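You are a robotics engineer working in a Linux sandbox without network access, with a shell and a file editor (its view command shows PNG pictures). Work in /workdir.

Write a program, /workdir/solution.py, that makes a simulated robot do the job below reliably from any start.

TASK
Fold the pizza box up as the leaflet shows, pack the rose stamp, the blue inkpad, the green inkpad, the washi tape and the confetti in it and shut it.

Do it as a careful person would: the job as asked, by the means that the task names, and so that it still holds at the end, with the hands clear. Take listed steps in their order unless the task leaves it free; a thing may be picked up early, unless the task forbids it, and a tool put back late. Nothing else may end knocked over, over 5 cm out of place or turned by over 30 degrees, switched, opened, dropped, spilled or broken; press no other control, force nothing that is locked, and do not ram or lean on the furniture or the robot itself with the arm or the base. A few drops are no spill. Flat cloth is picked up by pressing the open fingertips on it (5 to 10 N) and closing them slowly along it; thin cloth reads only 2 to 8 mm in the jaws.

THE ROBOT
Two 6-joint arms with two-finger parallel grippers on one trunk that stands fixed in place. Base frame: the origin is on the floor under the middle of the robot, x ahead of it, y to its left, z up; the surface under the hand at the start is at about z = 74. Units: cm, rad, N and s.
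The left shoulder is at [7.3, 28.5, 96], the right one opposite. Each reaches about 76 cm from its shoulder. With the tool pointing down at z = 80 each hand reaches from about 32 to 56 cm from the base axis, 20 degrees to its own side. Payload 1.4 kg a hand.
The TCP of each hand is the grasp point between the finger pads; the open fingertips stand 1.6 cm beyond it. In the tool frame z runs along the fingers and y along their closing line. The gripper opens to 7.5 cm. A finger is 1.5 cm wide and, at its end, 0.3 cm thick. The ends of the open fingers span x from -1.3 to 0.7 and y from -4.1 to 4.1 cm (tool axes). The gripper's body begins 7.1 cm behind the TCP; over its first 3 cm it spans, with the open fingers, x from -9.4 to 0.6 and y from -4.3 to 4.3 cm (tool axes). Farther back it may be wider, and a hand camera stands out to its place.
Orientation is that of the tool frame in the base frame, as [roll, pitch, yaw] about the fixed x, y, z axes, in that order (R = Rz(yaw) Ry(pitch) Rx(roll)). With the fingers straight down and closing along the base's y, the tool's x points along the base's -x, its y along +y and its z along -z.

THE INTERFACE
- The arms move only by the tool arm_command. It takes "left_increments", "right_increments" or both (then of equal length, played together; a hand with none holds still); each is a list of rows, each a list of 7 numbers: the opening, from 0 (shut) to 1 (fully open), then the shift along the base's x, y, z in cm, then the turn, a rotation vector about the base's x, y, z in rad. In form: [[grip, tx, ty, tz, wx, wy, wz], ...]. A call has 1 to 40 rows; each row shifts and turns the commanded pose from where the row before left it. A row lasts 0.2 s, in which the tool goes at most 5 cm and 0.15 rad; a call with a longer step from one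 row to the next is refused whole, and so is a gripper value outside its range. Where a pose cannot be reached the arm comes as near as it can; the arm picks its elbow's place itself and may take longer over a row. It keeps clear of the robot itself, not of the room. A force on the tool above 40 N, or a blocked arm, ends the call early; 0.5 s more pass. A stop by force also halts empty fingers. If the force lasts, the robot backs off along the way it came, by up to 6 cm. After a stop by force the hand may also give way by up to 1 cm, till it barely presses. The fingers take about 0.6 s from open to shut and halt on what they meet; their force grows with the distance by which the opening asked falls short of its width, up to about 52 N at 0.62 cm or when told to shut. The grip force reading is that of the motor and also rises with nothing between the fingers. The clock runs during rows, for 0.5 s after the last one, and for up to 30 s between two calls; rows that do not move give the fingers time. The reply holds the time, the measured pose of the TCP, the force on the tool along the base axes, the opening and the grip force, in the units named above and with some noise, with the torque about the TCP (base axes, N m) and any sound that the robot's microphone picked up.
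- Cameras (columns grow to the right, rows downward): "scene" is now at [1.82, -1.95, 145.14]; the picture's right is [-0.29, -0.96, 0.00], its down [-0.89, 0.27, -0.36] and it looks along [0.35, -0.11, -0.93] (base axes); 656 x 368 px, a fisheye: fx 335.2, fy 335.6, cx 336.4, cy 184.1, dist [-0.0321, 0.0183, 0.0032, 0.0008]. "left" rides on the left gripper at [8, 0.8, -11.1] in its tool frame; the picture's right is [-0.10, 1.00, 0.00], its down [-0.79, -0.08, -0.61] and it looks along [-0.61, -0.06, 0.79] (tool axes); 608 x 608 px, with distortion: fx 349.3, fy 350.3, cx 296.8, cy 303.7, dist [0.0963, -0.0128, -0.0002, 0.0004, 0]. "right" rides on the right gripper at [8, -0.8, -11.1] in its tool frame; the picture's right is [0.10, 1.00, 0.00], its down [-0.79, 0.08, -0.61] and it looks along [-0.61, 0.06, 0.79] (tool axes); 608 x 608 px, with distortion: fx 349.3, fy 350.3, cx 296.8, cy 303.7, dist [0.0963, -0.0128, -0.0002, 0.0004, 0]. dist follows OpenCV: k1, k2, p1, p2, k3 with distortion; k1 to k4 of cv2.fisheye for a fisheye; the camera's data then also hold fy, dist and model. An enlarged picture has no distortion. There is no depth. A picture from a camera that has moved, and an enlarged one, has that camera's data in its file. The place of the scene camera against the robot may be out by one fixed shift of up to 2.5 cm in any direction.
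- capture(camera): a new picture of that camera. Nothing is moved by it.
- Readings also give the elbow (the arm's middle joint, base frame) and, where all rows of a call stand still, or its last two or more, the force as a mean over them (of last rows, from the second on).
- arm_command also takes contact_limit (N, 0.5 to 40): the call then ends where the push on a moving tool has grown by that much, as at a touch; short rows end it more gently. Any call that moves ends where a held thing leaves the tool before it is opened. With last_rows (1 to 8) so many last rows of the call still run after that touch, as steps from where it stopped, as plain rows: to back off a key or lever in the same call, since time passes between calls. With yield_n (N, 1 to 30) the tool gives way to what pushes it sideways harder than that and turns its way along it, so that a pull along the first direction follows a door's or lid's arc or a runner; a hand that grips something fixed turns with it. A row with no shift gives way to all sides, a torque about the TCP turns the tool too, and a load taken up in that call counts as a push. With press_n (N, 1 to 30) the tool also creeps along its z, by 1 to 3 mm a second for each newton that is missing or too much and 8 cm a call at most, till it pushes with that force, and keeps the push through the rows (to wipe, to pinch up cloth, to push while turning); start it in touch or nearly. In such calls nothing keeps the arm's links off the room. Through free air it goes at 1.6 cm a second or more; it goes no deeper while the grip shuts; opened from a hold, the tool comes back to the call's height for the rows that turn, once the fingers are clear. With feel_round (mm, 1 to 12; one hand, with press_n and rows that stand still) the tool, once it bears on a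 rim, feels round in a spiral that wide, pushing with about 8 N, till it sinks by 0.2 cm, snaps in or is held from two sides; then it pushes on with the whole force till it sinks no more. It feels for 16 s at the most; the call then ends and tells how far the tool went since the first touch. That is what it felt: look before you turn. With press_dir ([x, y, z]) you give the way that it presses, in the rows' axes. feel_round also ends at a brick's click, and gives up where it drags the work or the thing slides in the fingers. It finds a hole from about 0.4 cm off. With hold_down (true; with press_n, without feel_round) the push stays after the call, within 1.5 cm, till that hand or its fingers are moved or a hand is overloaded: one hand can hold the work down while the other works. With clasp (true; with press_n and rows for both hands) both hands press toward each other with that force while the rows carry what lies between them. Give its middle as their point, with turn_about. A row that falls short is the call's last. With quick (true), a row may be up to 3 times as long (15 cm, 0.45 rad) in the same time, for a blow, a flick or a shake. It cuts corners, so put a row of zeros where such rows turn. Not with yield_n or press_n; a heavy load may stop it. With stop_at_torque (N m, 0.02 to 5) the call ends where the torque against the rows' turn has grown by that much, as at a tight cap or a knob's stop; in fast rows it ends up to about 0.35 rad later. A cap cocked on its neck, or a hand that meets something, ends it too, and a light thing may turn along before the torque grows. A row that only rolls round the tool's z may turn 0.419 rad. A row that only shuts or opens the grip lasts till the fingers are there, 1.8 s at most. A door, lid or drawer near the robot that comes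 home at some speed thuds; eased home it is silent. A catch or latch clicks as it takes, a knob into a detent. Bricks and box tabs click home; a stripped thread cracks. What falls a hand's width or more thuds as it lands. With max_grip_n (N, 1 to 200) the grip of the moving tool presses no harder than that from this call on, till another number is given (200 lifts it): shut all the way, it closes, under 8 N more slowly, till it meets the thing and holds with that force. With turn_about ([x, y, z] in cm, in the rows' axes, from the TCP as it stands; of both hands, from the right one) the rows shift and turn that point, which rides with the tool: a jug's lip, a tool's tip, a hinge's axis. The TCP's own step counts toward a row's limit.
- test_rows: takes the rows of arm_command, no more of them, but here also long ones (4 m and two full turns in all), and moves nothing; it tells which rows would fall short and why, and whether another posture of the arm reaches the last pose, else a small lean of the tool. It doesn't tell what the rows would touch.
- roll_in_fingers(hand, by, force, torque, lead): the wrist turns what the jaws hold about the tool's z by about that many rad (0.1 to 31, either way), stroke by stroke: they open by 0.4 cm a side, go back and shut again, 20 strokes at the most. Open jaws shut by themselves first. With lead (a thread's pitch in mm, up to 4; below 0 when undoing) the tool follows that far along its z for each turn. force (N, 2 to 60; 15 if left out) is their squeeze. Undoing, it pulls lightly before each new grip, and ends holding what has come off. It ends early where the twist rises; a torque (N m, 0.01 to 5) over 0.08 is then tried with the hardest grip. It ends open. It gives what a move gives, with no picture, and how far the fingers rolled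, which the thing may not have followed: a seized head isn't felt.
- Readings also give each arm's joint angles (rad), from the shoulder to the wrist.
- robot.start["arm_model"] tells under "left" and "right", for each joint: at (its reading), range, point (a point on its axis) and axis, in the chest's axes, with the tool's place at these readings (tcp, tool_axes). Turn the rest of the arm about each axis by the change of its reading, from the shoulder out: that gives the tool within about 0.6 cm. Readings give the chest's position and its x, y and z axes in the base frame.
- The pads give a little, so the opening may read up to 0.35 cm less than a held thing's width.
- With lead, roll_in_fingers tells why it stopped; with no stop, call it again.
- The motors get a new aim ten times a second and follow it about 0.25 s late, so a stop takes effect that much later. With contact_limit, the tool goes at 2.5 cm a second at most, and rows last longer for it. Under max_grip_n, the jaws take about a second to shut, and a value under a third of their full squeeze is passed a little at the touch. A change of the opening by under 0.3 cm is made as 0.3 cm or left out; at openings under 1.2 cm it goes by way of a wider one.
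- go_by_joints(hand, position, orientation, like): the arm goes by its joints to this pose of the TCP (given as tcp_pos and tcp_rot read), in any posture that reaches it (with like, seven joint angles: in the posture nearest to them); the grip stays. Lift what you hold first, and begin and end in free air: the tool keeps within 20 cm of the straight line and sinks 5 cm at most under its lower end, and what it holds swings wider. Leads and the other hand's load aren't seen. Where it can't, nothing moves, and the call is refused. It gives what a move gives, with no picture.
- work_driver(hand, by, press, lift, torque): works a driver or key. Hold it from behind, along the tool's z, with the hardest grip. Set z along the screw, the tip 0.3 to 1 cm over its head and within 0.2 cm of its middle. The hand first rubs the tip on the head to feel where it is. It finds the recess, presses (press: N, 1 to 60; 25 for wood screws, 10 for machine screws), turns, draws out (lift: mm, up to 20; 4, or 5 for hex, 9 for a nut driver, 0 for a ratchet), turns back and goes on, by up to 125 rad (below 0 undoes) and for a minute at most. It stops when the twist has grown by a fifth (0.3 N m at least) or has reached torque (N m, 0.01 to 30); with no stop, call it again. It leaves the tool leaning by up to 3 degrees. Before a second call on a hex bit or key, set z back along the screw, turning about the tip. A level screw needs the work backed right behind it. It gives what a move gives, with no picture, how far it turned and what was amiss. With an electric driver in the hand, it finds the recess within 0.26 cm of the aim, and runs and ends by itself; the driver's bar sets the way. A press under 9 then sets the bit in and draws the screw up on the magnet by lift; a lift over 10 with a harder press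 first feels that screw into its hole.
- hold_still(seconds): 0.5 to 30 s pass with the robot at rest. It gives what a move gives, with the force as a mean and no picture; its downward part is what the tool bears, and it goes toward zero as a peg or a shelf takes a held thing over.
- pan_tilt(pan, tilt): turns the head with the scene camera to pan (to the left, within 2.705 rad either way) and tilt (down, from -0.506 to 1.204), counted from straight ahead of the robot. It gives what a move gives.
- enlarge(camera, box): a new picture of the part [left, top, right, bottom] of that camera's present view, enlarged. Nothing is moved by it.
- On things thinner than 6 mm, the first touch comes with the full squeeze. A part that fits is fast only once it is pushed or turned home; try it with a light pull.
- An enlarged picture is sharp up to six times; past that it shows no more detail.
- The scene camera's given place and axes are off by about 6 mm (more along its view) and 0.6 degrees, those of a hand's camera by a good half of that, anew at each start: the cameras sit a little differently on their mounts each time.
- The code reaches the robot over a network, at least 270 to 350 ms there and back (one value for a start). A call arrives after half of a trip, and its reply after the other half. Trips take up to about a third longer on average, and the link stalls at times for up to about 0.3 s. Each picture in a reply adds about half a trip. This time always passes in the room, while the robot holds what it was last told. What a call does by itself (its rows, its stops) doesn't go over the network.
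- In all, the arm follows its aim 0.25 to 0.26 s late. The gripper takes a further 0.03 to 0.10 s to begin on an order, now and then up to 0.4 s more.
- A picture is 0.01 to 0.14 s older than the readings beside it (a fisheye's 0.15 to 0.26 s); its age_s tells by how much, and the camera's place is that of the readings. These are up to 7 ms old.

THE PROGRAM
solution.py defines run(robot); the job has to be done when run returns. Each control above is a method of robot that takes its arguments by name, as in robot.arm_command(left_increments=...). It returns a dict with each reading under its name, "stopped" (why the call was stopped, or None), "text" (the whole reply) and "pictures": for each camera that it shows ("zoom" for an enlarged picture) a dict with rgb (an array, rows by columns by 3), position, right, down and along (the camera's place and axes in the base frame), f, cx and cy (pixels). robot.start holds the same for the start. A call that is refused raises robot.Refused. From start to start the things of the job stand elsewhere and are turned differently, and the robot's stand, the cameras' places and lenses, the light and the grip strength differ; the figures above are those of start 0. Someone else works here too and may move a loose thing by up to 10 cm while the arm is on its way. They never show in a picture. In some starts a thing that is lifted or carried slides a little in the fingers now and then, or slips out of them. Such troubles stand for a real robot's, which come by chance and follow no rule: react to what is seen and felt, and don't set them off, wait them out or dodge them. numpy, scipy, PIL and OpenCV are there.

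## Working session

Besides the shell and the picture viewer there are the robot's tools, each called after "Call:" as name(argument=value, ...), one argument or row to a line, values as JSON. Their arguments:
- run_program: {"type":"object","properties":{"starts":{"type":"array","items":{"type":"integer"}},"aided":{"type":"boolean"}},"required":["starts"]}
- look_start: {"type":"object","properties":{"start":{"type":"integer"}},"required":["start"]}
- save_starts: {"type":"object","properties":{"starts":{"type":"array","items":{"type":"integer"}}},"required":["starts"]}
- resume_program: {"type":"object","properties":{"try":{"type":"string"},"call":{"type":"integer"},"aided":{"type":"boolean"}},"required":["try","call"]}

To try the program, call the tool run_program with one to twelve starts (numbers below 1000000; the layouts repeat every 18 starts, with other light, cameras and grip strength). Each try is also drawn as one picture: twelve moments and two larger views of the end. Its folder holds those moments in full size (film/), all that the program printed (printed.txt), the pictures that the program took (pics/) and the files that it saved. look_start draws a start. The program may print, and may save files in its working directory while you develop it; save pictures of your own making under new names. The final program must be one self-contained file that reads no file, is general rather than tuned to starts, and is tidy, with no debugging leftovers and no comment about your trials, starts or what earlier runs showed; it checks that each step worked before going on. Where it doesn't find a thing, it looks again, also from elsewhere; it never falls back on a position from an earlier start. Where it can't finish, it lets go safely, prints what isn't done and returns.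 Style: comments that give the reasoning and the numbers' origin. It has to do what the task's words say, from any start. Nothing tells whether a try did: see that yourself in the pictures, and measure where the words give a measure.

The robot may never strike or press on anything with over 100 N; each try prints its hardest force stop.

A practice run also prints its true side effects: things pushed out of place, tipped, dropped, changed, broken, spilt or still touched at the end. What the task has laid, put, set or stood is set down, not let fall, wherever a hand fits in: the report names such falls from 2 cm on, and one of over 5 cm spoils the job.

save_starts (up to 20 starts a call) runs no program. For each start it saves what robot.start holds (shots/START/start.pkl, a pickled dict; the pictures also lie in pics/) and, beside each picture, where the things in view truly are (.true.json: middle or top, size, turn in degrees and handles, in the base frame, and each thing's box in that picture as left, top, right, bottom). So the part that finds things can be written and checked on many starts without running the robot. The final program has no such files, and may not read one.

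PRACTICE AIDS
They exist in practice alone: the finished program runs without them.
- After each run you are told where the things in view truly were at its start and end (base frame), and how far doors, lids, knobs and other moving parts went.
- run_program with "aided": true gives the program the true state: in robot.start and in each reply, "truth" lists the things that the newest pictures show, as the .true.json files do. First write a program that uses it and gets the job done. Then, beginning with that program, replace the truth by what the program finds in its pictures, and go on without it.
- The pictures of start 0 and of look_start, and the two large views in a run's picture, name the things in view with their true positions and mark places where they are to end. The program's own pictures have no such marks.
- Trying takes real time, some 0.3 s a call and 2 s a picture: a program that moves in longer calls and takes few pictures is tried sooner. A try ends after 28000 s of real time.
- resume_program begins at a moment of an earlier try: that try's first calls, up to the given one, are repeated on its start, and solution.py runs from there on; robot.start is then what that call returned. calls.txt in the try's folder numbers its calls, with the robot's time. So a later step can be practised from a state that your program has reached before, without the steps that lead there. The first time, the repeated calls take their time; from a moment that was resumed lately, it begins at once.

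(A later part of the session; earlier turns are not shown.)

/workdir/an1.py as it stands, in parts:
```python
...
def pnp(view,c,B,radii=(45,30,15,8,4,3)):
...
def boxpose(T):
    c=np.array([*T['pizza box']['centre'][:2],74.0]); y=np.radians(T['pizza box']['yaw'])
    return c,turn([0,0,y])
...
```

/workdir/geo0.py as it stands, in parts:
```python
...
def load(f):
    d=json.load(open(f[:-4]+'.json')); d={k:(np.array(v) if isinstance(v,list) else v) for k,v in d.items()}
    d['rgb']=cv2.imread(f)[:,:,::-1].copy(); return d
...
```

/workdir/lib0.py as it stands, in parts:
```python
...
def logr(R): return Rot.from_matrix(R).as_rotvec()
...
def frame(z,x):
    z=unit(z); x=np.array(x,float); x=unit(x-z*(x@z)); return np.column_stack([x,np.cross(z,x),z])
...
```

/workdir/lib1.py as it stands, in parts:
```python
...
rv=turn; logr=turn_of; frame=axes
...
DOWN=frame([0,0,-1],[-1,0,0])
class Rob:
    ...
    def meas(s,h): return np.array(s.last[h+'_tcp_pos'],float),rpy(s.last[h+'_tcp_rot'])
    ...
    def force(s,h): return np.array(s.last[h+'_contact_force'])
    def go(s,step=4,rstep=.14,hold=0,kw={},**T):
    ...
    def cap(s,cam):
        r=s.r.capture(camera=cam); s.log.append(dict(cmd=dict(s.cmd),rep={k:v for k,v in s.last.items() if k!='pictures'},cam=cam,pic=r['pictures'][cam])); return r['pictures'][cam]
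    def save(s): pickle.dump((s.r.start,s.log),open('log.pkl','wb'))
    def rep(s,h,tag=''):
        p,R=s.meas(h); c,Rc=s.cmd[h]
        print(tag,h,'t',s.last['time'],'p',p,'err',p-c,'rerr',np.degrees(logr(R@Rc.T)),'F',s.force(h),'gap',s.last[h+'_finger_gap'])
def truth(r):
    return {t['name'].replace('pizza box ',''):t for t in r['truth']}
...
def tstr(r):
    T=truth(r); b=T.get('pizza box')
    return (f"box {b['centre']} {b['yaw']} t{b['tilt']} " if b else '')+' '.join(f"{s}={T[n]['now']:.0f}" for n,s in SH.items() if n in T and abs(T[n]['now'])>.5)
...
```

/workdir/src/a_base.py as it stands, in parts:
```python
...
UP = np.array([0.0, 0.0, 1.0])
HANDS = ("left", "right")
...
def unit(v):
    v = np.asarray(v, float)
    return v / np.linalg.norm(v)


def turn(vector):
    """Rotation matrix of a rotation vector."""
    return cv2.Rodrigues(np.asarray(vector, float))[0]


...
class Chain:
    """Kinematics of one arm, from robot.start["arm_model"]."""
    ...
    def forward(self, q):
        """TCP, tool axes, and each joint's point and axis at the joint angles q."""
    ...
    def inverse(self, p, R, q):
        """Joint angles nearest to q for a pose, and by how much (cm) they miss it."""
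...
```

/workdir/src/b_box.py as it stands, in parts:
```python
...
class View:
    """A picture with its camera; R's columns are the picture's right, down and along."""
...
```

```bash
cd /workdir && cat > lib2.py <<'EOF'
from scipy.optimize import least_squares
from scipy.ndimage import map_coordinates
exec_an1=None
MASS=np.array([0.15,1.24,0.85,0.46,0.35,0.55])
KP=np.array([80,80,80,15,15,15.])
FLEX=np.radians([.15,.15,.15,1,1,1])
def gravity(ch,q):
    p,R,pts,dirs=ch.forward(q)
    com=np.array([pts[0],(pts[1]+pts[2])/2,(pts[2]+pts[3])/2,(pts[3]+pts[4])/2,(pts[4]+pts[5])/2,pts[5]+3*R[:,2]])
    return np.array([np.cross(com[i:]-pts[i],-9.81*MASS[i:,None]*UP).sum(0)@dirs[i] for i in range(6)])/100
class Rob2(Rob):
    def __init__(s,robot):
        super().__init__(robot)
        s.x={h:np.zeros(12) for h in HANDS}; s.obs={h:[] for h in HANDS}; s.local={h:np.zeros(3) for h in HANDS}
    def qm(s,h): return s.chain[h].inverse(*s.meas(h),s.q(h))[0]
    def true(s,h):
        q=s.qm(h); ch=s.chain[h]
        p,R,_,_=ch.forward(q+s.x[h][:6]+FLEX*gravity(ch,q)); return p+1.6*R[:,2]+s.local[h],R
    def observe(s,h,c,B,w=1):
        v=View(s.cap(h)); p,R=s.meas(h); q=s.qm(h); x=s.x[h]
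        cp=R.T@(v.p-p); cR=R.T@v.R
        tip,Rt=s.true(h); v.p=tip-1.6*Rt[:,2]+Rt@(cp+x[6:9]); v.R=Rt@turn(x[9:12])@cR
        res=pnp(v,c,B,radii=(45,30,15,8,4,3) if len(s.obs[h])<4 else (20,10,5,3))
        if res is None or res[2].max()>.5: print('no pnp',res and res[:3]); return None
        s.obs[h].append((q,gravity(s.chain[h],q),cp,cR,v.p,v.R,w/(.15+res[2].max())))
        Rt2=v.R@(turn(x[9:12])@cR).T; tip2=v.p-Rt2@(cp+x[6:9])+1.6*Rt2[:,2]
        return tip2,Rt2,tip,Rt
    def fit(s,h):
        ch=s.chain[h]
        def res(x):
            r=[]
            for q,g,cp,cR,vp,vR,w in s.obs[h]:
                p,R,_,_=ch.forward(q+x[:6]+FLEX*g); Rc=R@turn(x[9:12])@cR; pc=p+R@(cp+x[6:9]); Dm=vR@Rc.T; tip=p+1.6*R[:,2]
                r.append(w*np.r_[vp+Dm@(tip-pc)-tip,20*logr(Dm)])
            return np.r_[np.ravel(r),x[:6]/.04,x[6:9]/.3,x[9:12]/.006]
        s.x[h]=least_squares(res,s.x[h]).x
    def plan(s,h,tip,R,F=(0,0,0)):
        ch=s.chain[h]; tip=np.array(tip,float)-s.local[h]
        q,m=ch.inverse(tip-1.6*R[:,2],R,s.q(h))
        if m>.3: print('unreachable',h,tip,round(m,2),q)
        _,_,pts,dirs=ch.forward(q); tau=np.cross(dirs,tip-pts)@np.array(F,float)/100
        p,Rc,_,_=ch.forward(q-s.x[h][:6]-FLEX*(gravity(ch,q)-tau)+tau/KP); return p,Rc
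    def to(s,h,tip,R,g=None,F=(0,0,0),**k):
        return s.go(**{h:(*s.plan(h,tip,R,F),s.grip[h] if g is None else g)},**k)
    def path(s,h,pts,kw={},hold=0):
        rows=[]; p0,R0=s.cmd[h]
        for tip,R,g,F in pts:
            p,Rc=s.plan(h,tip,R,F); n=max(1,int(np.ceil(np.linalg.norm(p-p0)/4)),int(np.ceil(np.linalg.norm(logr(Rc@R0.T))/.14)))
            rows+=[[float(x) for x in (g,*((p-p0)/n),*(logr(Rc@R0.T)/n))]]*n; p0,R0=p,Rc
        rows+=[[float(g),0,0,0,0,0,0]]*hold
        for i in range(0,len(rows),40):
            s.last=s.r.arm_command(**{h+'_increments':rows[i:i+40]},**kw)
            if s.last['stopped']: print('STOP',s.last['stopped'])
        s.cmd[h]=(p0,R0); s.grip[h]=g
        s.log.append(dict(cmd=dict(s.cmd),rep={k:v for k,v in s.last.items() if k!='pictures'}))
    def calibrate(s,h,c,B):
        W=lambda u,v,z: c+B@np.array([u,v,z]); sg=1 if h=='left' else -1
        base=np.array([6,30*sg,74]); out=unit(c-base); side=np.cross(UP,out)
        for (u,v,z,lean,roll) in [(0,0,12,.35,0),(4,-6,10,.6,1.2),(-4,-6,10,.5,-1.2),(-3,4,8,.8,0),(0,0,7,.3,1.5),(0,-3,7,.3,-1.5)]:
            while True:
                R=frame(out*np.sin(lean)-UP*np.cos(lean),-out*np.cos(roll)+side*np.sin(roll))
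                if s.chain[h].inverse(W(u,v,z)-1.6*R[:,2],R,s.q(h))[1]<.1 or lean>1.2: break
                lean+=.1
            s.to(h,W(u,v,z),R,hold=2); o=s.observe(h,c,B); s.fit(h)
        print(h,'cal',np.degrees(s.x[h][:6]),s.x[h][6:9],len(s.obs[h]))
def box(b):
    return boxpose(truth(b.last))
EOF
sed -n '/^def flat_edges/,/^if __name__/p' an1.py | head -n -1 > lib3.py
cat > e4.py <<'EOF'
def run(robot):
    b=Rob2(robot)
    c=np.array([37,19.5,74.0]); B=rv([0,0,np.radians(3.3)])
    W=lambda u,v,z: c+B@np.array([u,v,z])
    park={'left':([25,45,100],DOWN,0),'right':([25,-30,100],DOWN,0)}
    b.go(**park)
    robot.pan_tilt(pan=0.45,tilt=1.1); sc=robot.capture(camera='scene')['pictures']['scene']
    for h in HANDS:
        b.calibrate(h,c,B); b.go(**{h:park[h]})
    d=unit([0.45,0.9,0]); Rh=frame(d*np.sin(.7)+[0,0,-np.cos(.7)],-d)
    b.to('right',W(-3,-5,2),Rh); b.to('right',W(-3,-5,0),Rh,step=1)
    for f in [3,6,10,15]:
        b.to('right',W(-3,-5,0),Rh,F=(0,0,-f),hold=3); b.rep('right',f); print(b.true('right')[0],tstr(b.last))
    for tilt,g in [(0.1,.6),(.35,.6),(.6,.6)]:
        Rl=B@rv([0,tilt,0])@frame([0,0,-1],[0,1,0])
        yo=Rl[:,1]*np.sign(Rl[0,1]); off=-yo*g*3.75
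        b.to('left',W(14.3,3,4)+off,Rl,g,hold=3)
        o=b.observe('left',*box(b)); 
        if o: print('pnp-model',o[0]-o[2],np.degrees(logr(o[1]@o[3].T))); b.local['left']+=o[0]-o[2]
        c,_=box(b)
        b.to('left',W(14,3,0)+off,Rl,g,step=1); b.to('left',W(14,3,0)+off,Rl,g,F=(0,0,-2),hold=1); b.rep('left','down')
        b.to('left',W(13.3,3,0)+off,Rl,g,F=(-4,0,-1),hold=1,step=.5); b.rep('left','in'); b.cap('left')
        for a in [3,6,10,20,30,45]:
            t=np.radians(a); r=5.17
            b.to('left',W(8.13+r*np.cos(t),3,r*np.sin(t))+off,Rl,g,F=(-4*np.cos(t),0,-4*np.sin(t)+1),step=.3); b.rep('left',a); print(tstr(b.last))
            if a>=10 and truth(b.last)['right side']['now']<3: break
        b.cap('left')
        b.to('left',W(15,3,5)+off,Rl,g,hold=3); print('back',tstr(b.last))
        if truth(b.last)['right side']['now']>5: break
    b.save()
EOF
cat src/a_base.py src/b_box.py lib1.py lib2.py lib3.py e4.py > solution.py
```

```text
(no output)
```

Call:
run_program(
  starts=[5],
  aided=true,
)

```text
start 5: the program ran to its end; ended at 116 s after 68 calls; force stops 0; side effects: kit box back is still touched; picture: runs/006_start5/film.png
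truly, at the start (base frame, cm): pizza box middle [37.0, 19.5, 74.1], turned 3.0 degrees; rose stamp middle [45.7, -8.8, 75.4], turned -82.0 degrees; pizza box inside top [37.0, 19.7, 74.2], turned 3.0 degrees; blue inkpad middle [52.9, -8.3, 75.3], turned -91.0 degrees; green inkpad middle [53.2, -15.5, 75.3], turned -84.0 degrees; washi tape middle [46.0, -15.9, 75.3], turned -87.0 degrees; confetti middle [38.7, -12.6, 75.4], turned -87.0 degrees; gift goods tray middle [45.9, -12.2, 74.6], turned -87.0 degrees; pizza box left side middle [26.3, 18.9, 74.1], turned to -0.0 degrees (shut 90.0, open 0.0); pizza box left front ear middle [26.8, 9.2, 74.1], turned to -0.0 degrees (shut 90.0, open 0.0); pizza box front wall middle [37.5, 9.9, 74.1], turned to -0.0 degrees (shut 90.0, open 0.0); pizza box wall top middle [37.7, 7.0, 74.1], turned to -0.0 degrees (shut 90.0, open 0.0); pizza box left back ear middle [25.8, 28.5, 74.1], turned to 0.0 degrees (shut 90.0, open 0.0); pizza box inner wall middle [37.8, 4.2, 74.1], turned to -0.0 degrees (shut 90.0, open 0.0); pizza box back wall middle [36.4, 29.1, 74.1], turned to -0.0 degrees (shut 90.0, open 0.0); pizza box right side middle [47.7, 20.1, 74.1], turned to -0.0 degrees (shut 90.0, open 0.0)
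truly, at the end (base frame, cm): pizza box middle [36.8, 23.2, 74.1], turned 6.0 degrees; pizza box inside top [36.7, 23.4, 74.2], turned 6.0 degrees; blue inkpad middle [52.9, -8.3, 75.3], turned -91.0 degrees; green inkpad middle [53.2, -15.5, 75.3], turned -84.0 degrees; washi tape middle [46.0, -15.9, 75.3], turned -87.0 degrees; confetti middle [38.7, -12.6, 75.4], turned -87.0 degrees; pizza box back wall middle [35.8, 32.8, 74.1], turned to 0.0 degrees (shut 90.0, open 0.0); pizza box right back ear middle [46.4, 33.8, 74.1], turned to 0.0 degrees (shut 90.0, open 0.0); pizza box right side middle [47.4, 24.3, 74.1], turned to 0.0 degrees (shut 90.0, open 0.0); pizza box lid middle [34.9, 42.0, 74.1], turned to -0.0 degrees (shut 90.0, open 0.0); pizza box left back ear middle [25.2, 31.7, 74.1], turned to 0.3 degrees (shut 90.0, open 0.0); pizza box right lid wing middle [44.5, 43.3, 74.1], turned to 0.2 degrees (shut 90.0, open 0.0); pizza box left side middle [26.1, 22.1, 74.1], turned to 0.1 degrees (shut 90.0, open 0.0); pizza box left lid wing middle [25.2, 41.3, 74.1], turned to 0.1 degrees (shut 90.0, open 0.0); pizza box front wall middle [37.7, 13.6, 74.1], turned to -0.0 degrees (shut 90.0, open 0.0); pizza box right front ear middle [48.4, 14.6, 74.1], turned to 0.0 degrees (shut 90.0, open 0.0)
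truly, parts that move: pizza box left side turns from 90 (shut) to 0 (open) degrees: -0 at the start, -0 to 0.1 on the way, 0.1 at the end; pizza box left front ear turns from 90 (shut) to 0 (open) degrees: -0 at the start, -0 to -0 on the way, -0 at the end; pizza box front wall turns from 90 (shut) to 0 (open) degrees: -0 at the start, -0 to -0 on the way, -0 at the end; pizza box wall top turns from 90 (shut) to 0 (open) degrees: -0 at the start, -0 to -0 on the way, -0 at the end; pizza box left back ear turns from 90 (shut) to 0 (open) degrees: 0 at the start, 0 to 0.3 on the way, 0.3 at the end; pizza box inner wall turns from 90 (shut) to 0 (open) degrees: -0 at the start, -0 to -0 on the way, -0 at the end; pizza box back wall turns from 90 (shut) to 0 (open) degrees: -0 at the start, -0 to -0 on the way, 0 at the end; pizza box right side turns from 90 (shut) to 0 (open) degrees: -0 at the start, -0 to 0.2 on the way, 0 at the end
6.39  4.68] rerr [ 2.92 -1.59 22.45] F [ 1.5 -0.1  0. ] gap 4.48
box [37.9, 23.1, 74.1] 5.0 t0 RBE=1
back box [37.9, 23.1, 74.1] 5.0 t0 RBE=1
unreachable left [49.25 27.2  78.39] 4.32 [ 0.14  1.31  0.5   1.54  1.5  -1.39]
pnp-model [ 0.38 -0.5   0.57] [ 1.32  0.62 -0.05]
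down left t 92.6 p [41.8  31.95 78.67] err [-8.25  6.03  2.72] rerr [ 5.78  0.6  22.99] F [ 4.7  0.5 10.9] gap 4.48
in left t 95.0 p [40.57 32.17 78.37] err [-6.06  6.01  2.2 ] rerr [ 5.67 -4.33 24.12] F [ 6.4  1.1 11.8] gap 4.44
3 left t 97.2 p [40.44 32.2  78.48] err [-6.21  5.97  1.4 ] rerr [ 5.76 -4.14 24.14] F [9.6 1.1 9.3] gap 4.44
box [37.9, 23.1, 74.1] 5.0 t0 RBE=1
6 left t 98.2 p [40.35 32.18 78.49] err [-6.29  5.96  1.21] rerr [ 5.9  -4.02 24.26] F [13.3  1.6  7.3] gap 4.4
box [37.8, 23.2, 74.1] 5.0 t0 RBE=1
10 left t 99.2 p [40.3  32.38 78.62] err [-6.31  6.17  1.08] rerr [ 6.45 -4.13 24.18] F [10.4  1.7  8.1] gap 4.44
box [37.8, 23.2, 74.1] 5.0 t0 RBE=1
unreachable left [49.56 27.74 78.82] 7.25 [ 0.13  1.37  0.34  1.54  1.51 -1.4 ]
back box [38.0, 23.1, 74.1] 5.0 t0 RBE=1
unreachable left [49.12 27.71 78.32] 14.12 [ 0.11  1.32  0.51  1.43  1.48 -1.43]
no pnp (78, np.float64(0.1140528525436233), array([1.05, 1.32, 0.24, 1.54, 1.22, 0.24]))
unreachable left [48.92 27.7  74.32] 11.46 [ 0.11  1.4   0.53  1.42  1.48 -1.43]
unreachable left [48.92 27.7  74.32] 11.2 [ 0.11  1.39  0.55  1.41  1.48 -1.43]
down left t 107.0 p [44.57 32.05 76.1 ] err [-9.88  6.7   1.37] rerr [ 5.43  5.25 22.81] F [-2.1 -0.6  4.5] gap 4.48
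unreachable left [48.22 27.66 74.32] 11.56 [ 0.12  1.39  0.55  1.43  1.47 -1.43]
in left t 109.2 p [43.2  32.33 76.12] err [-8.3   6.83  1.47] rerr [ 7.59  1.45 21.5 ] F [1.6 0.5 5. ] gap 4.48
unreachable left [48.21 27.66 74.59] 11.7 [ 0.12  1.38  0.55  1.43  1.47 -1.43]
3 left t 111.3 p [42.9  32.31 76.28] err [-8.63  6.75  0.69] rerr [ 7.56  2.34 21.47] F [ 1.4 -0.5  2.2] gap 4.48
box [36.8, 23.2, 74.1] 6.0 t0 
unreachable left [48.19 27.66 74.86] 11.84 [ 0.12  1.38  0.55  1.43  1.47 -1.43]
6 left t 112.4 p [42.88 32.19 76.25] err [-8.72  6.65  0.47] rerr [ 7.58  2.59 21.55] F [ 2.8  0.6 -0.1] gap 4.48
box [36.8, 23.2, 74.1] 6.0 t0 
unreachable left [48.14 27.65 75.22] 12.06 [ 0.12  1.37  0.55  1.43  1.47 -1.43]
10 left t 113.4 p [42.84 32.29 76.27] err [-8.89  6.79  0.23] rerr [ 7.48  2.96 21.82] F [2.9 0.2 0.2] gap 4.48
box [36.8, 23.2, 74.1] 6.0 t0 
unreachable left [49.92 27.76 79.32] 13.49 [ 0.11  1.28  0.56  1.41  1.48 -1.43]
back box [36.8, 23.2, 74.1] 6.0 t0
```

```bash
cd /workdir && head -22 runs/006_start5/printed.txt | cut -c1-200
cat > an3.py <<'EOF'
exec(open('an1.py').read().split("if __name__")[0])
start,log=pickle.load(open(sys.argv[1]+'/log.pkl','rb'))
for h in HANDS:
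    ch=Chain(start,h); X=[];Y=[]
    for e in log:
        if 'cam' in e: continue
        r=e['rep']; q=np.array(r[h+'_joint angles'])[[0,1,3,4,5,6]]
        qc,m=ch.inverse(*e['cmd'][h],q)
        if m>.1 or np.linalg.norm(e['cmd'][h][0]-r[h+'_tcp_pos'])>5 and h=='left': continue
        p,R,pts,dirs=ch.forward(q)
        tau=np.cross(dirs,p-pts)@np.array(r[h+'_contact_force'])/100+dirs@np.array(r[h+'_torque'])
        X.append(q-qc);Y.append(tau)
    X=np.array(X);Y=np.array(Y); print(h,len(X),'kp',(X*Y).sum(0)/(X*X).sum(0),'max dq',np.abs(X).max(0))
EOF
python3 an3.py runs/006_start5; python3 an3.py runs/005_start11
```

```text
left cal [-2.45  1.23 -2.29  2.14 -1.02  1.46] [0.05 0.34 0.06] 6
right cal [ 0.04 -0.74 -1.45 -0.21  1.18 -0.67] [0.04 0.32 0.19] 6
3 right t 66.5 p [39.15 33.87 76.  ] err [ 6.61 21.8   2.38] rerr [ 38.39  49.39 -60.7 ] F [1.3 0.8 5.6] gap 0.0
[39.78 34.56 73.7 ] box [38.2, 23.6, 74.1] 4.0 t0 RBE=1
STOP stopped in row 4 (right hand): the arm was blocked; the commanded pose is now the measured one
6 right t 68.6 p [39.26 33.9  76.99] err [ 7.72 23.39  5.15] rerr [ 41.51  46.61 -62.67] F [ 1.1  0.8 -0.5] gap 0.0
[39.92 34.64 74.72] box [38.2, 23.6, 74.1] 4.0 t0 RBE=1
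10 right t 70.5 p [38.25 32.43 76.16] err [ 8.11 24.09  6.5 ] rerr [ 40.28  41.73 -67.09] F [-4.5 -8.7  3.7] gap 0.0
[38.9  33.15 73.92] box [38.0, 23.3, 74.1] 5.0 t0 RBE=1
15 right t 72.3 p [37.12 30.97 76.08] err [ 8.81 25.48  8.82] rerr [ 40.09  35.88 -71.58] F [2.4 3.  3.6] gap 0.0
[37.76 31.7  73.89] box [37.9, 23.1, 74.1] 5.0 t0 RBE=1
STOP stopped in row 11 (right hand): the arm was blocked (hand on something outside); the commanded pose is now the measured one
pnp-model [ 0.65 -0.41  0.38] [-1.2  -0.62 -0.23]
down left t 79.0 p [43.87 31.88 82.  ] err [-5.6   6.45  5.89] rerr [ 0.66 -1.95 22.87] F [0.1 0.1 1.3] gap 4.48
in left t 81.7 p [40.33 32.17 81.23] err [-5.43  6.35  5.5 ] rerr [ 2.92 -2.13 22.13] F [ 1.1  0.  -0.3] gap 4.48
3 left t 83.7 p [40.32 32.16 81.68] err [-5.74  6.3   5.13] rerr [ 2.97 -1.64 22.26] F [ 5.2 -0.3 -1.2] gap 4.48
box [37.9, 23.1, 74.1] 5.0 t0 RBE=1
6 left t 84.7 p [40.29 32.23 81.71] err [-5.73  6.38  4.95] rerr [ 2.87 -1.58 22.44] F [0.8 0.2 1.8] gap 4.48
box [37.9, 23.1, 74.1] 5.0 t0 RBE=1
10 left t 85.7 p [40.29 32.23 81.72] err [-5.67  6.39  4.68] rerr [ 2.92 -1.59 22.45] F [ 1.5 -0.1  0. ] gap 4.48
box [37.9, 23.1, 74.1] 5.0 t0 RBE=1
back box [37.9, 23.1, 74.1] 5.0 t0 RBE=1
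left 21 kp [  4.28 -11.76  32.49 -17.04  -0.06   3.86] max dq [0.01 0.01 0.01 0.01 0.01 0.01]
right 44 kp [ 0.91 -1.87  0.4  -2.1   3.29  0.07] max dq [0.69 0.89 1.49 0.52 0.07 2.05]
left 59 kp [ 2.22 -7.23 21.04 -8.35 -1.58  3.36] max dq [0.01 0.02 0.02 0.02 0.01 0.01]
right 59 kp [  7.61  -7.87  38.13 -50.8   -3.39   4.  ] max dq [0.01 0.02 0.03 0.01 0.01 0.01]
```

View /workdir/runs/006_start5/film.png

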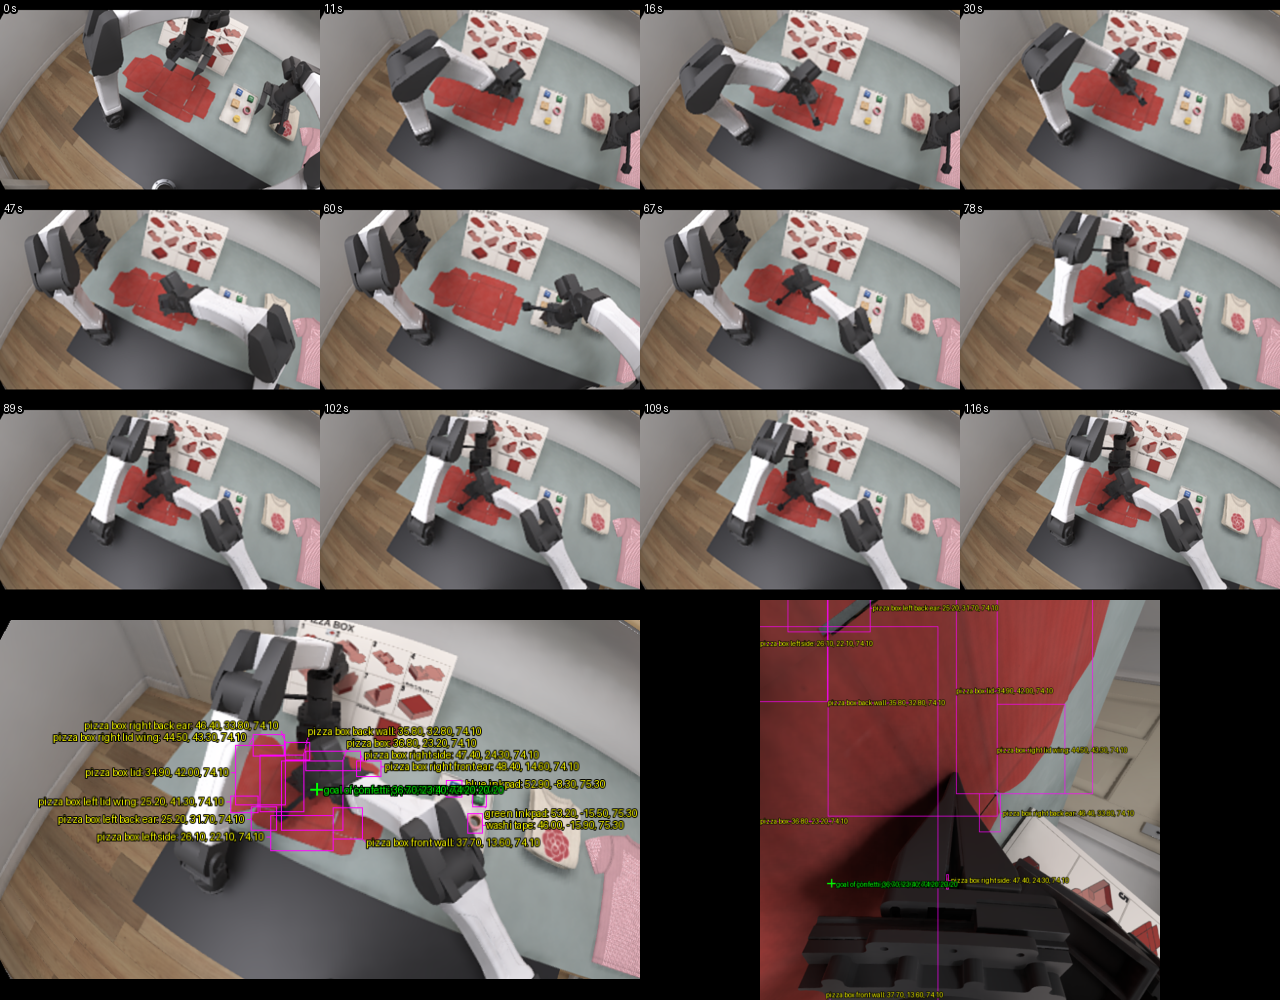

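```bash
cd /workdir && cat > an4.py <<'EOF'
exec(open('an1.py').read().split("if __name__")[0])
start,log=pickle.load(open(sys.argv[1]+'/log.pkl','rb'))
seen=set()
for e in log[:int(sys.argv[2])]:
    if 'cam' in e: continue
    r=e['rep']
    extra=[l for l in r['text'].split('\n') if not l.startswith(('time','left_','right_','chest','head','left joints','right joints'))]
    print(r['time'],[(h[0],(r[h+'_tcp_pos']-e['cmd'][h][0]).round(1).tolist()) for h in HANDS],r['right_joint angles'],extra)
print(r.keys())
EOF
python3 an4.py runs/006_start5 34 | cut -c1-420
```

```text
2.3 [('l', [-0.4, 0.1, 0.0]), ('r', [0.4, 0.1, -0.0])] [0.002, -0.133, 0.0, 1.871, 1.4, 1.571, 0.007] []
7.0 [('l', [0.0, 0.0, 0.1]), ('r', [0.4, 0.1, -0.0])] [0.002, -0.133, 0.0, 1.871, 1.4, 1.571, 0.007] []
10.8 [('l', [0.1, -0.1, 0.1]), ('r', [0.4, 0.1, -0.0])] [0.002, -0.133, 0.0, 1.871, 1.4, 1.571, 0.007] []
16.1 [('l', [-0.1, 0.0, -0.2]), ('r', [0.3, 0.1, -0.0])] [0.002, -0.133, 0.0, 1.873, 1.4, 1.571, 0.007] []
19.9 [('l', [-0.1, -0.1, -0.1]), ('r', [0.3, 0.1, -0.1])] [0.002, -0.133, 0.0, 1.873, 1.4, 1.571, 0.007] []
24.1 [('l', [-0.0, -0.2, 0.0]), ('r', [0.3, 0.1, -0.1])] [0.002, -0.133, 0.0, 1.873, 1.4, 1.571, 0.007] []
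30.3 [('l', [-0.1, -0.1, -0.2]), ('r', [0.3, 0.1, -0.1])] [0.002, -0.133, 0.0, 1.873, 1.4, 1.571, 0.007] []
33.5 [('l', [0.1, -0.2, -0.1]), ('r', [0.3, 0.1, -0.1])] [0.003, -0.133, 0.0, 1.873, 1.4, 1.571, 0.007] []
37.5 [('l', [0.0, -0.1, -0.1]), ('r', [0.2, -0.1, 0.2])] [1.009, 1.14, 0.0, 0.435, 1.052, 1.574, 0.002] []
41.3 [('l', [0.0, -0.1, -0.1]), ('r', [0.1, 0.0, -0.5])] [0.775, 0.77, 0.0, 1.408, 0.38, 1.417, 1.07] []
46.7 [('l', [0.0, -0.1, -0.1]), ('r', [0.1, -0.1, -0.4])] [1.087, 0.621, 0.0, 1.62, 0.412, 1.578, -1.157] []
50.5 [('l', [0.0, -0.1, -0.1]), ('r', [0.2, -0.3, 0.2])] [1.098, 0.831, 0.0, 1.393, 0.108, 1.609, 0.068] []
54.6 [('l', [0.0, -0.1, -0.1]), ('r', [0.2, 0.0, 0.2])] [0.927, 1.131, 0.0, 0.716, 0.976, 1.529, 1.433] []
56.8 [('l', [0.0, -0.1, -0.1]), ('r', [0.2, 2.4, 0.0])] [0.93, 1.285, 0.0, 0.41, 1.133, 1.529, 0.969] ["right hand out of reach, approached as far as the arm can: row 4 (row 4: the arm can't take that pose from this posture; short by 0.1 cm and 0.07 rad)"]
60.2 [('l', [0.0, -0.1, -0.1]), ('r', [5.5, 23.9, -7.8])] [0.686, 0.061, 0.0, 2.018, 0.89, 1.623, 2.054] ['right hand out of reach, approached as far as the arm can: row 10 (row 10: joint 6 at its end (1 is at the shoulder); short by 0.9 cm and 0.052 rad)']
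63.6 [('l', [0.0, -0.1, -0.1]), ('r', [5.8, 20.3, -1.4])] [1.009, 1.646, 0.0, 0.293, 0.283, 1.477, 1.449] ['right hand out of reach, approached as far as the arm can: row 12 (row 12: the arm is stretched; short by 1.8 cm and 0.035 rad)']
64.9 [('l', [0.0, -0.1, -0.1]), ('r', [5.8, 20.5, 0.5])] [1.009, 1.658, 0.0, 0.281, 0.269, 1.473, 1.452] ['right hand out of reach, approached as far as the arm can: row 2 (row 2: the arm is stretched; short by 1.0 cm and 0.0 rad)']
66.5 [('l', [0.0, -0.1, -0.1]), ('r', [6.6, 21.8, 2.4])] [1.009, 1.573, 0.0, 0.469, 0.157, 1.473, 1.463] []
68.6 [('l', [0.1, -0.1, -0.1]), ('r', [7.7, 23.4, 5.2])] [1.007, 1.517, 0.0, 0.567, 0.089, 1.47, 1.477] ['stops so far: 1', 'stopped in row 4 (right hand): the arm was blocked; the commanded pose is now the measured one']
70.5 [('l', [0.1, -0.1, -0.1]), ('r', [8.1, 24.1, 6.5])] [1.007, 1.424, 0.0, 0.752, 0.056, 1.47, 1.478] ['stops so far: 1']
72.3 [('l', [0.1, -0.1, -0.1]), ('r', [8.8, 25.5, 8.8])] [1.009, 1.333, 0.0, 0.913, 0.028, 1.463, 1.485] ['stops so far: 1']
75.2 [('l', [-5.4, 6.5, 5.4]), ('r', [8.7, 26.1, 9.9])] [1.011, 1.326, 0.0, 0.915, -0.003, 1.44, 1.503] ['the right forearm leant on something, up to 23 N', 'stops so far: 2', 'stopped in row 11 (right hand): the arm was blocked (hand on something outside); the commanded pose is now the measured one']
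dict_keys(['stopped', 'text', 'time', 'left_tcp_pos', 'left_tcp_rot', 'left_contact_force', 'left_torque', 'left_finger_gap', 'left_finger_force', 'left_joint angles', 'left_elbow', 'right_tcp_pos', 'right_tcp_rot', 'right_contact_force', 'right_torque', 'right_finger_gap', 'right_finger_force', 'right_joint angles', 'right_elbow', "left joints allow a turn about the tool's z of", 'the right forearm leant on somethin
```

```bash
cd /workdir && python3 - <<'EOF'
s=open('lib2.py').read()
a=s.index("    def plan(s"); b_=s.index("    def calibrate")
s=s[:a]+'''    def plan(s,h,tip,R,F=(0,0,0),q0=None):
        ch=s.chain[h]; tip=np.array(tip,float)-s.local[h]
        q,m=ch.inverse(tip-1.6*R[:,2],R,s.q(h) if q0 is None else q0)
        if m>.3: print('unreachable',h,tip,round(m,2),q)
        _,_,pts,dirs=ch.forward(q); tau=np.cross(dirs,tip-pts)@np.array(F,float)/100
        qc=q-s.x[h][:6]-FLEX*(gravity(ch,q)-tau)+tau/KP
        qq=np.clip(qc,ch.low+[.02,.02,.25,.02,.02,.02],ch.high-.02)
        if np.abs(qq-qc).max()>.005: print('clipped',h,qq-qc)
        return qq
    def mkrows(s,h,qs,gs):
        rows=[]; p0,R0=s.cmd[h]
        for q,g in zip(qs,gs):
            p,R,_,_=s.chain[h].forward(q); rows.append([float(x) for x in (g,*(p-p0),*logr(R@R0.T))]); p0,R0=p,R
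        return rows,(p0,R0)
    def play(s,tracks,kw={},hold=0):
        rows={};end={}
        for h,(qs,gs) in tracks.items():
            rows[h],end[h]=s.mkrows(h,qs,gs); rows[h]+=[[float(gs[-1]),0,0,0,0,0,0]]*hold
        n=len(rows[h])
        for i in range(0,n,40):
            s.last=s.r.arm_command(**{h+'_increments':v[i:i+40] for h,v in rows.items()},**kw)
            extra=[l for l in s.last['text'].split('\\n') if not l.startswith(('time','left_','right_','chest','head','left joints','right joints','stops so'))]
            if extra: print('NOTE',extra)
            bad=s.last['stopped'] or 'out of reach' in s.last['text']
            if bad: break
        for h,(qs,gs) in tracks.items():
            s.cmd[h]=s.meas(h) if bad else end[h]; s.grip[h]=gs[-1]
        s.log.append(dict(cmd=dict(s.cmd),rep={k:v for k,v in s.last.items() if k!='pictures'}))
    def qcmd(s,h): return s.chain[h].inverse(*s.cmd[h],s.q(h))[0]
    def track(s,h,pts,step=4):
        q0=s.qcmd(h); g0=s.grip[h]; ch=s.chain[h]; qs=[];gs=[]
        for tip,R,g,F in pts:
            q=s.plan(h,tip,R,F,q0); n=1
            while True:
                P=[ch.forward(q0+(q-q0)*k/n)[:2] for k in range(n+1)]
                m=max(max(np.linalg.norm(a[0]-b[0])/step,np.linalg.norm(logr(a[1]@b[1].T))/.14) for a,b in zip(P,P[1:]))
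                if m<=1: break
                n=max(n+1,int(n*m))
            qs+=[q0+(q-q0)*k/n for k in range(1,n+1)]; gs+=[g0+(g-g0)*k/n for k in range(1,n+1)]; q0=q; g0=g
        return qs,gs
    def path(s,h,pts,step=4,**k): s.play({h:s.track(h,pts,step)},**k)
    def to(s,h,tip,R,g=None,F=(0,0,0),**k): s.path(h,[(tip,R,s.grip[h] if g is None else g,F)],**k)
    def park(s,h): s.to(h,[25,45 if h=='left' else -30,98],DOWN,0)
'''+s[b_:]
open('lib2.py','w').write(s)
EOF
cat > e4.py <<'EOF'
def run(robot):
    b=Rob2(robot)
    c=np.array([42.8,14.5,74.0]); B=rv([0,0,np.radians(0)])
    W=lambda u,v,z: c+B@np.array([u,v,z])
    b.park('left'); b.park('right')
    robot.pan_tilt(pan=0.35,tilt=1.1); sc=robot.capture(camera='scene')['pictures']['scene']
    for h in HANDS:
        b.calibrate(h,c,B); b.park(h)
    d=unit([0.6,0.8,0]); Rh=frame(d*np.sin(.7)+[0,0,-np.cos(.7)],-d)
    b.to('right',W(1,-5,4),Rh); b.to('right',W(1,-5,0),Rh,step=1)
    for f in [3,6,10,15]:
        b.to('right',W(1,-5,0),Rh,F=(0,0,-f),hold=3); b.rep('right',f); print(b.true('right')[0],tstr(b.last))
    for tilt,g in [(0.1,.6),(.35,.6),(.6,.6)]:
        c,B=box(b)
        Rl=B@rv([0,-tilt,0])@frame([0,0,-1],[0,1,0])
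        yo=-Rl[:,1]*np.sign(Rl[0,1]); off=-yo*g*3.75
        b.to('left',W(-14.3,3,4)+off,Rl,g,hold=3)
        o=b.observe('left',c,B); 
        if o: print('pnp-model',o[0]-o[2],np.degrees(logr(o[1]@o[3].T))); b.local['left']+=o[0]-o[2]
        b.to('left',W(-14,3,0)+off,Rl,g,step=1); b.to('left',W(-14,3,0)+off,Rl,g,F=(0,0,-2),hold=1); b.rep('left','down')
        b.to('left',W(-13.3,3,0)+off,Rl,g,F=(4,0,-1),hold=1,step=.5); b.rep('left','in'); b.cap('left')
        for a in [3,6,10,20,30,45]:
            t=np.radians(a); r=5.17
            b.to('left',W(-8.13-r*np.cos(t),3,r*np.sin(t))+off,Rl,g,F=(4*np.cos(t),0,-4*np.sin(t)+1),step=.3); print(a,b.true('left')[0]-off-c,b.force('left'),tstr(b.last))
            if a>=10 and truth(b.last)['left side']['now']<3: break
        b.cap('left')
        b.to('left',W(-15,3,5)+off,Rl,g,hold=3); print('back',tstr(b.last))
        if truth(b.last)['left side']['now']>5: break
    b.save()
EOF
cat src/a_base.py src/b_box.py lib1.py lib2.py lib3.py e4.py > solution.py
```

```text
(no output)
```

Call:
run_program(
  starts=[16],
  aided=true,
)

```text
start 16: the program ran to its end; ended at 135 s after 70 calls; force stops 1, the hardest at 40 N; side effects: none; picture: runs/007_start16/film.png
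truly, at the start (base frame, cm): pizza box middle [42.8, 14.5, 74.1], turned 0.0 degrees; rose stamp middle [49.5, -10.6, 75.4], turned -85.0 degrees; blue inkpad middle [56.7, -10.4, 75.3], turned -94.0 degrees; green inkpad middle [56.7, -17.6, 75.3], turned -86.0 degrees; washi tape middle [49.5, -17.7, 75.3], turned -90.0 degrees; confetti middle [42.3, -14.0, 75.4], turned -90.0 degrees; pizza box left front ear middle [32.2, 4.8, 74.1], turned to -0.0 degrees (shut 90.0, open 0.0); pizza box left side middle [32.1, 14.5, 74.1], turned to -0.0 degrees (shut 90.0, open 0.0); pizza box front wall middle [42.8, 4.8, 74.1], turned to -0.0 degrees (shut 90.0, open 0.0); pizza box wall top middle [42.8, 2.0, 74.1], turned to -0.0 degrees (shut 90.0, open 0.0); pizza box inner wall middle [42.8, -0.8, 74.1], turned to -0.0 degrees (shut 90.0, open 0.0); pizza box left back ear middle [32.2, 24.1, 74.1], turned to 0.0 degrees (shut 90.0, open 0.0); pizza box back wall middle [42.8, 24.1, 74.1], turned to -0.0 degrees (shut 90.0, open 0.0); pizza box right front ear middle [53.5, 4.8, 74.1], turned to -0.0 degrees (shut 90.0, open 0.0); pizza box right side middle [53.6, 14.5, 74.1], turned to -0.0 degrees (shut 90.0, open 0.0); pizza box left lid wing middle [33.2, 33.7, 74.1], turned to 0.0 degrees (shut 90.0, open 0.0)
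truly, at the end (base frame, cm): pizza box middle [43.1, 14.7, 74.1], turned 0.0 degrees; pizza box inside top [43.1, 14.8, 74.2], turned 0.0 degrees; confetti middle [42.3, -14.0, 75.4], turned -90.0 degrees; pizza box front wall middle [43.1, 5.0, 74.1], turned to 0.0 degrees (shut 90.0, open 0.0); pizza box wall top middle [43.0, 2.1, 74.1], turned to -0.0 degrees (shut 90.0, open 0.0); pizza box left side middle [32.4, 14.7, 74.1], turned to 0.0 degrees (shut 90.0, open 0.0); pizza box inner wall middle [43.0, -0.7, 74.1], turned to -0.0 degrees (shut 90.0, open 0.0); pizza box left back ear middle [32.5, 24.3, 74.1], turned to 0.0 degrees (shut 90.0, open 0.0); pizza box right front ear middle [53.7, 4.9, 74.1], turned to 0.0 degrees (shut 90.0, open 0.0); pizza box right side middle [53.8, 14.6, 74.1], turned to 0.0 degrees (shut 90.0, open 0.0); pizza box left front ear middle [32.4, 5.0, 74.1], turned to 0.0 degrees (shut 90.0, open 0.0); pizza box back wall middle [43.2, 24.3, 74.1], turned to 0.0 degrees (shut 90.0, open 0.0); pizza box left lid wing middle [33.6, 33.9, 74.1], turned to 0.0 degrees (shut 90.0, open 0.0); pizza box right back ear middle [53.9, 24.2, 74.1], turned to 0.0 degrees (shut 90.0, open 0.0); pizza box lid middle [43.3, 33.5, 74.1], turned to -0.0 degrees (shut 90.0, open 0.0); gift goods tray middle [49.5, -14.0, 74.6], turned -90.0 degrees
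truly, parts that move: pizza box left front ear turns from 90 (shut) to 0 (open) degrees: -0 at the start, -0 to -0 on the way, 0 at the end; pizza box left side turns from 90 (shut) to 0 (open) degrees: -0 at the start, -0 to 3 on the way, 0 at the end; pizza box front wall turns from 90 (shut) to 0 (open) degrees: -0 at the start, -0 to -0 on the way, 0 at the end; pizza box wall top turns from 90 (shut) to 0 (open) degrees: -0 at the start, -0 to -0 on the way, -0 at the end; pizza box inner wall turns from 90 (shut) to 0 (open) degrees: -0 at the start, -0 to -0 on the way, -0 at the end; pizza box left back ear turns from 90 (shut) to 0 (open) degrees: 0 at the start, 0 to 0 on the way, 0 at the end; pizza box back wall turns from 90 (shut) to 0 (open) degrees: -0 at the start, -0 to -0 on the way, 0 at the end; pizza box right front ear turns from 90 (shut) to 0 (open) degrees: -0 at the start, -0 to -0 on the way, 0 at the end
8 1.31 2.57] rerr [ 3.32 -3.26 -0.29] F [-1.7 -1.3  5. ] gap 0.0
[43.93  9.52 74.57] box [42.9, 14.5, 74.1] 0.0 t0 
6 right t 82.4 p [43.49  8.25 75.53] err [2.62 2.67 4.36] rerr [ 6.22 -6.07 -0.1 ] F [-1.  -1.5 10.3] gap 0.0
[43.85  9.54 74.47] box [42.9, 14.5, 74.1] 0.0 t0 
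10 right t 84.1 p [43.46  8.12 75.36] err [4.44 4.44 6.5 ] rerr [ 10.28 -10.17  -0.04] F [-2.1 -2.8 15.6] gap 0.0
[43.83  9.41 74.32] box [42.9, 14.5, 74.1] 0.0 t0 
15 right t 86.0 p [43.33  7.93 75.17] err [6.76 6.74 8.85] rerr [ 14.8  -14.65  -0.04] F [-2.3 -2.3 21.4] gap 0.0
[43.7   9.21 74.12] box [42.9, 14.5, 74.1] 0.0 t0 
no pnp (87, np.float64(0.1293804841093119), array([0.07, 0.87, 1.37, 1.12, 0.05, 0.04]))
down left t 93.5 p [30.54 17.55 75.56] err [ 0.32 -0.34  0.68] rerr [-0.01 -0.5   0.11] F [-0.6 -1.1  6.4] gap 4.5
in left t 96.2 p [31.7  17.5  75.62] err [-2.26  0.6  -0.14] rerr [1.18 4.7  0.36] F [-3.7  0.7  1.1] gap 4.53
3 [-12.82   2.7    0.49] [-4.4  1.3 -0.7] box [43.0, 14.6, 74.1] 0.0 t0 
6 [-12.82   2.69   0.52] [-2.2  1.1 -1.5] box [43.0, 14.6, 74.1] 0.0 t0 
10 [-12.82   2.71   0.76] [-3.3 -0.7 -1.5] box [43.0, 14.6, 74.1] 0.0 t0 LS=3
20 [-11.42   2.23   2.  ] [-1.2 -0.4 -0.3] box [43.0, 14.6, 74.1] 0.0 t0 
back box [43.0, 14.6, 74.1] 0.0 t0 
pnp-model [-0.43 -0.19 -0.04] [0.6  0.2  0.75]
down left t 110.4 p [30.67 17.91 75.9 ] err [ 0.52 -0.38  0.76] rerr [-0.15 -1.43  0.13] F [-3.9 -0.5 10.1] gap 4.5
in left t 113.1 p [30.86 17.84 75.91] err [-2.69  0.64 -0.45] rerr [ 1.57  5.48 -0.34] F [-8.1 -1.   9.1] gap 4.53
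3 [-13.29   2.95   0.54] [-6.4  0.2  0.9] box [43.0, 14.6, 74.1] 0.0 t0 
6 [-13.29   2.96   0.55] [-3.9 -0.8 -0.1] box [43.1, 14.6, 74.1] -1.0 t0 
10 [-11.77   2.29   1.61] [-1.   1.   0.4] box [43.1, 14.6, 74.1] -1.0 t0 
back box [43.1, 14.6, 74.1] -1.0 t0 
pnp-model [0.   0.21 0.11] [ 0.97  0.14 -0.05]
NOTE ['stopped in row 5 (left hand): the force on the tool passed its limit at 40 N (the readings are from after the stop); the commanded pose is now the measured one']
down left t 125.6 p [30.32 18.13 76.07] err [ 0.59 -0.28  0.95] rerr [-0.3  -2.15 -0.2 ] F [-6.2 -0.4 13.7] gap 4.47
in left t 128.1 p [30.47 18.05 76.1 ] err [-2.03  0.71 -0.31] rerr [ 2.72  3.28 -1.34] F [-16.   -1.8  16.5] gap 4.53
3 [-12.2    2.36   1.44] [-1.1  0.1  1.6] box [43.1, 14.7, 74.1] 0.0 t0 
6 [-11.58   2.36   1.57] [ 0.2 -0.5 -0.3] box [43.1, 14.7, 74.1] 0.0 t0 
10 [-11.63   2.41   1.91] [ 0.   0.2 -1.3] box [43.1, 14.7, 74.1] 0.0 t0 
back box [43.1, 14.7, 74.1] 0.0 t0
```

```bash
cd /workdir && python3 an3.py runs/007_start16; python3 - <<'EOF'
import glob,cv2,numpy as np
fs=sorted(glob.glob('runs/007_start16/pics/*_left.png'))[-9:]
ims=[cv2.resize(cv2.imread(f)[150:400,100:400],None,fx=2,fy=2,interpolation=cv2.INTER_CUBIC) for f in fs]
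cv2.imwrite('w/m.png',np.vstack([np.hstack(ims[i:i+3]) for i in (0,3,6)]))
EOF
```

```text
left 47 kp [50.09 62.29 59.22 12.31 11.34  7.66] max dq [0.03 0.03 0.03 0.1  0.04 0.03]
right 47 kp [11.7  52.46 76.37  6.9   4.72  2.73] max dq [0.01 0.14 0.05 0.23 0.01 0.01]
```

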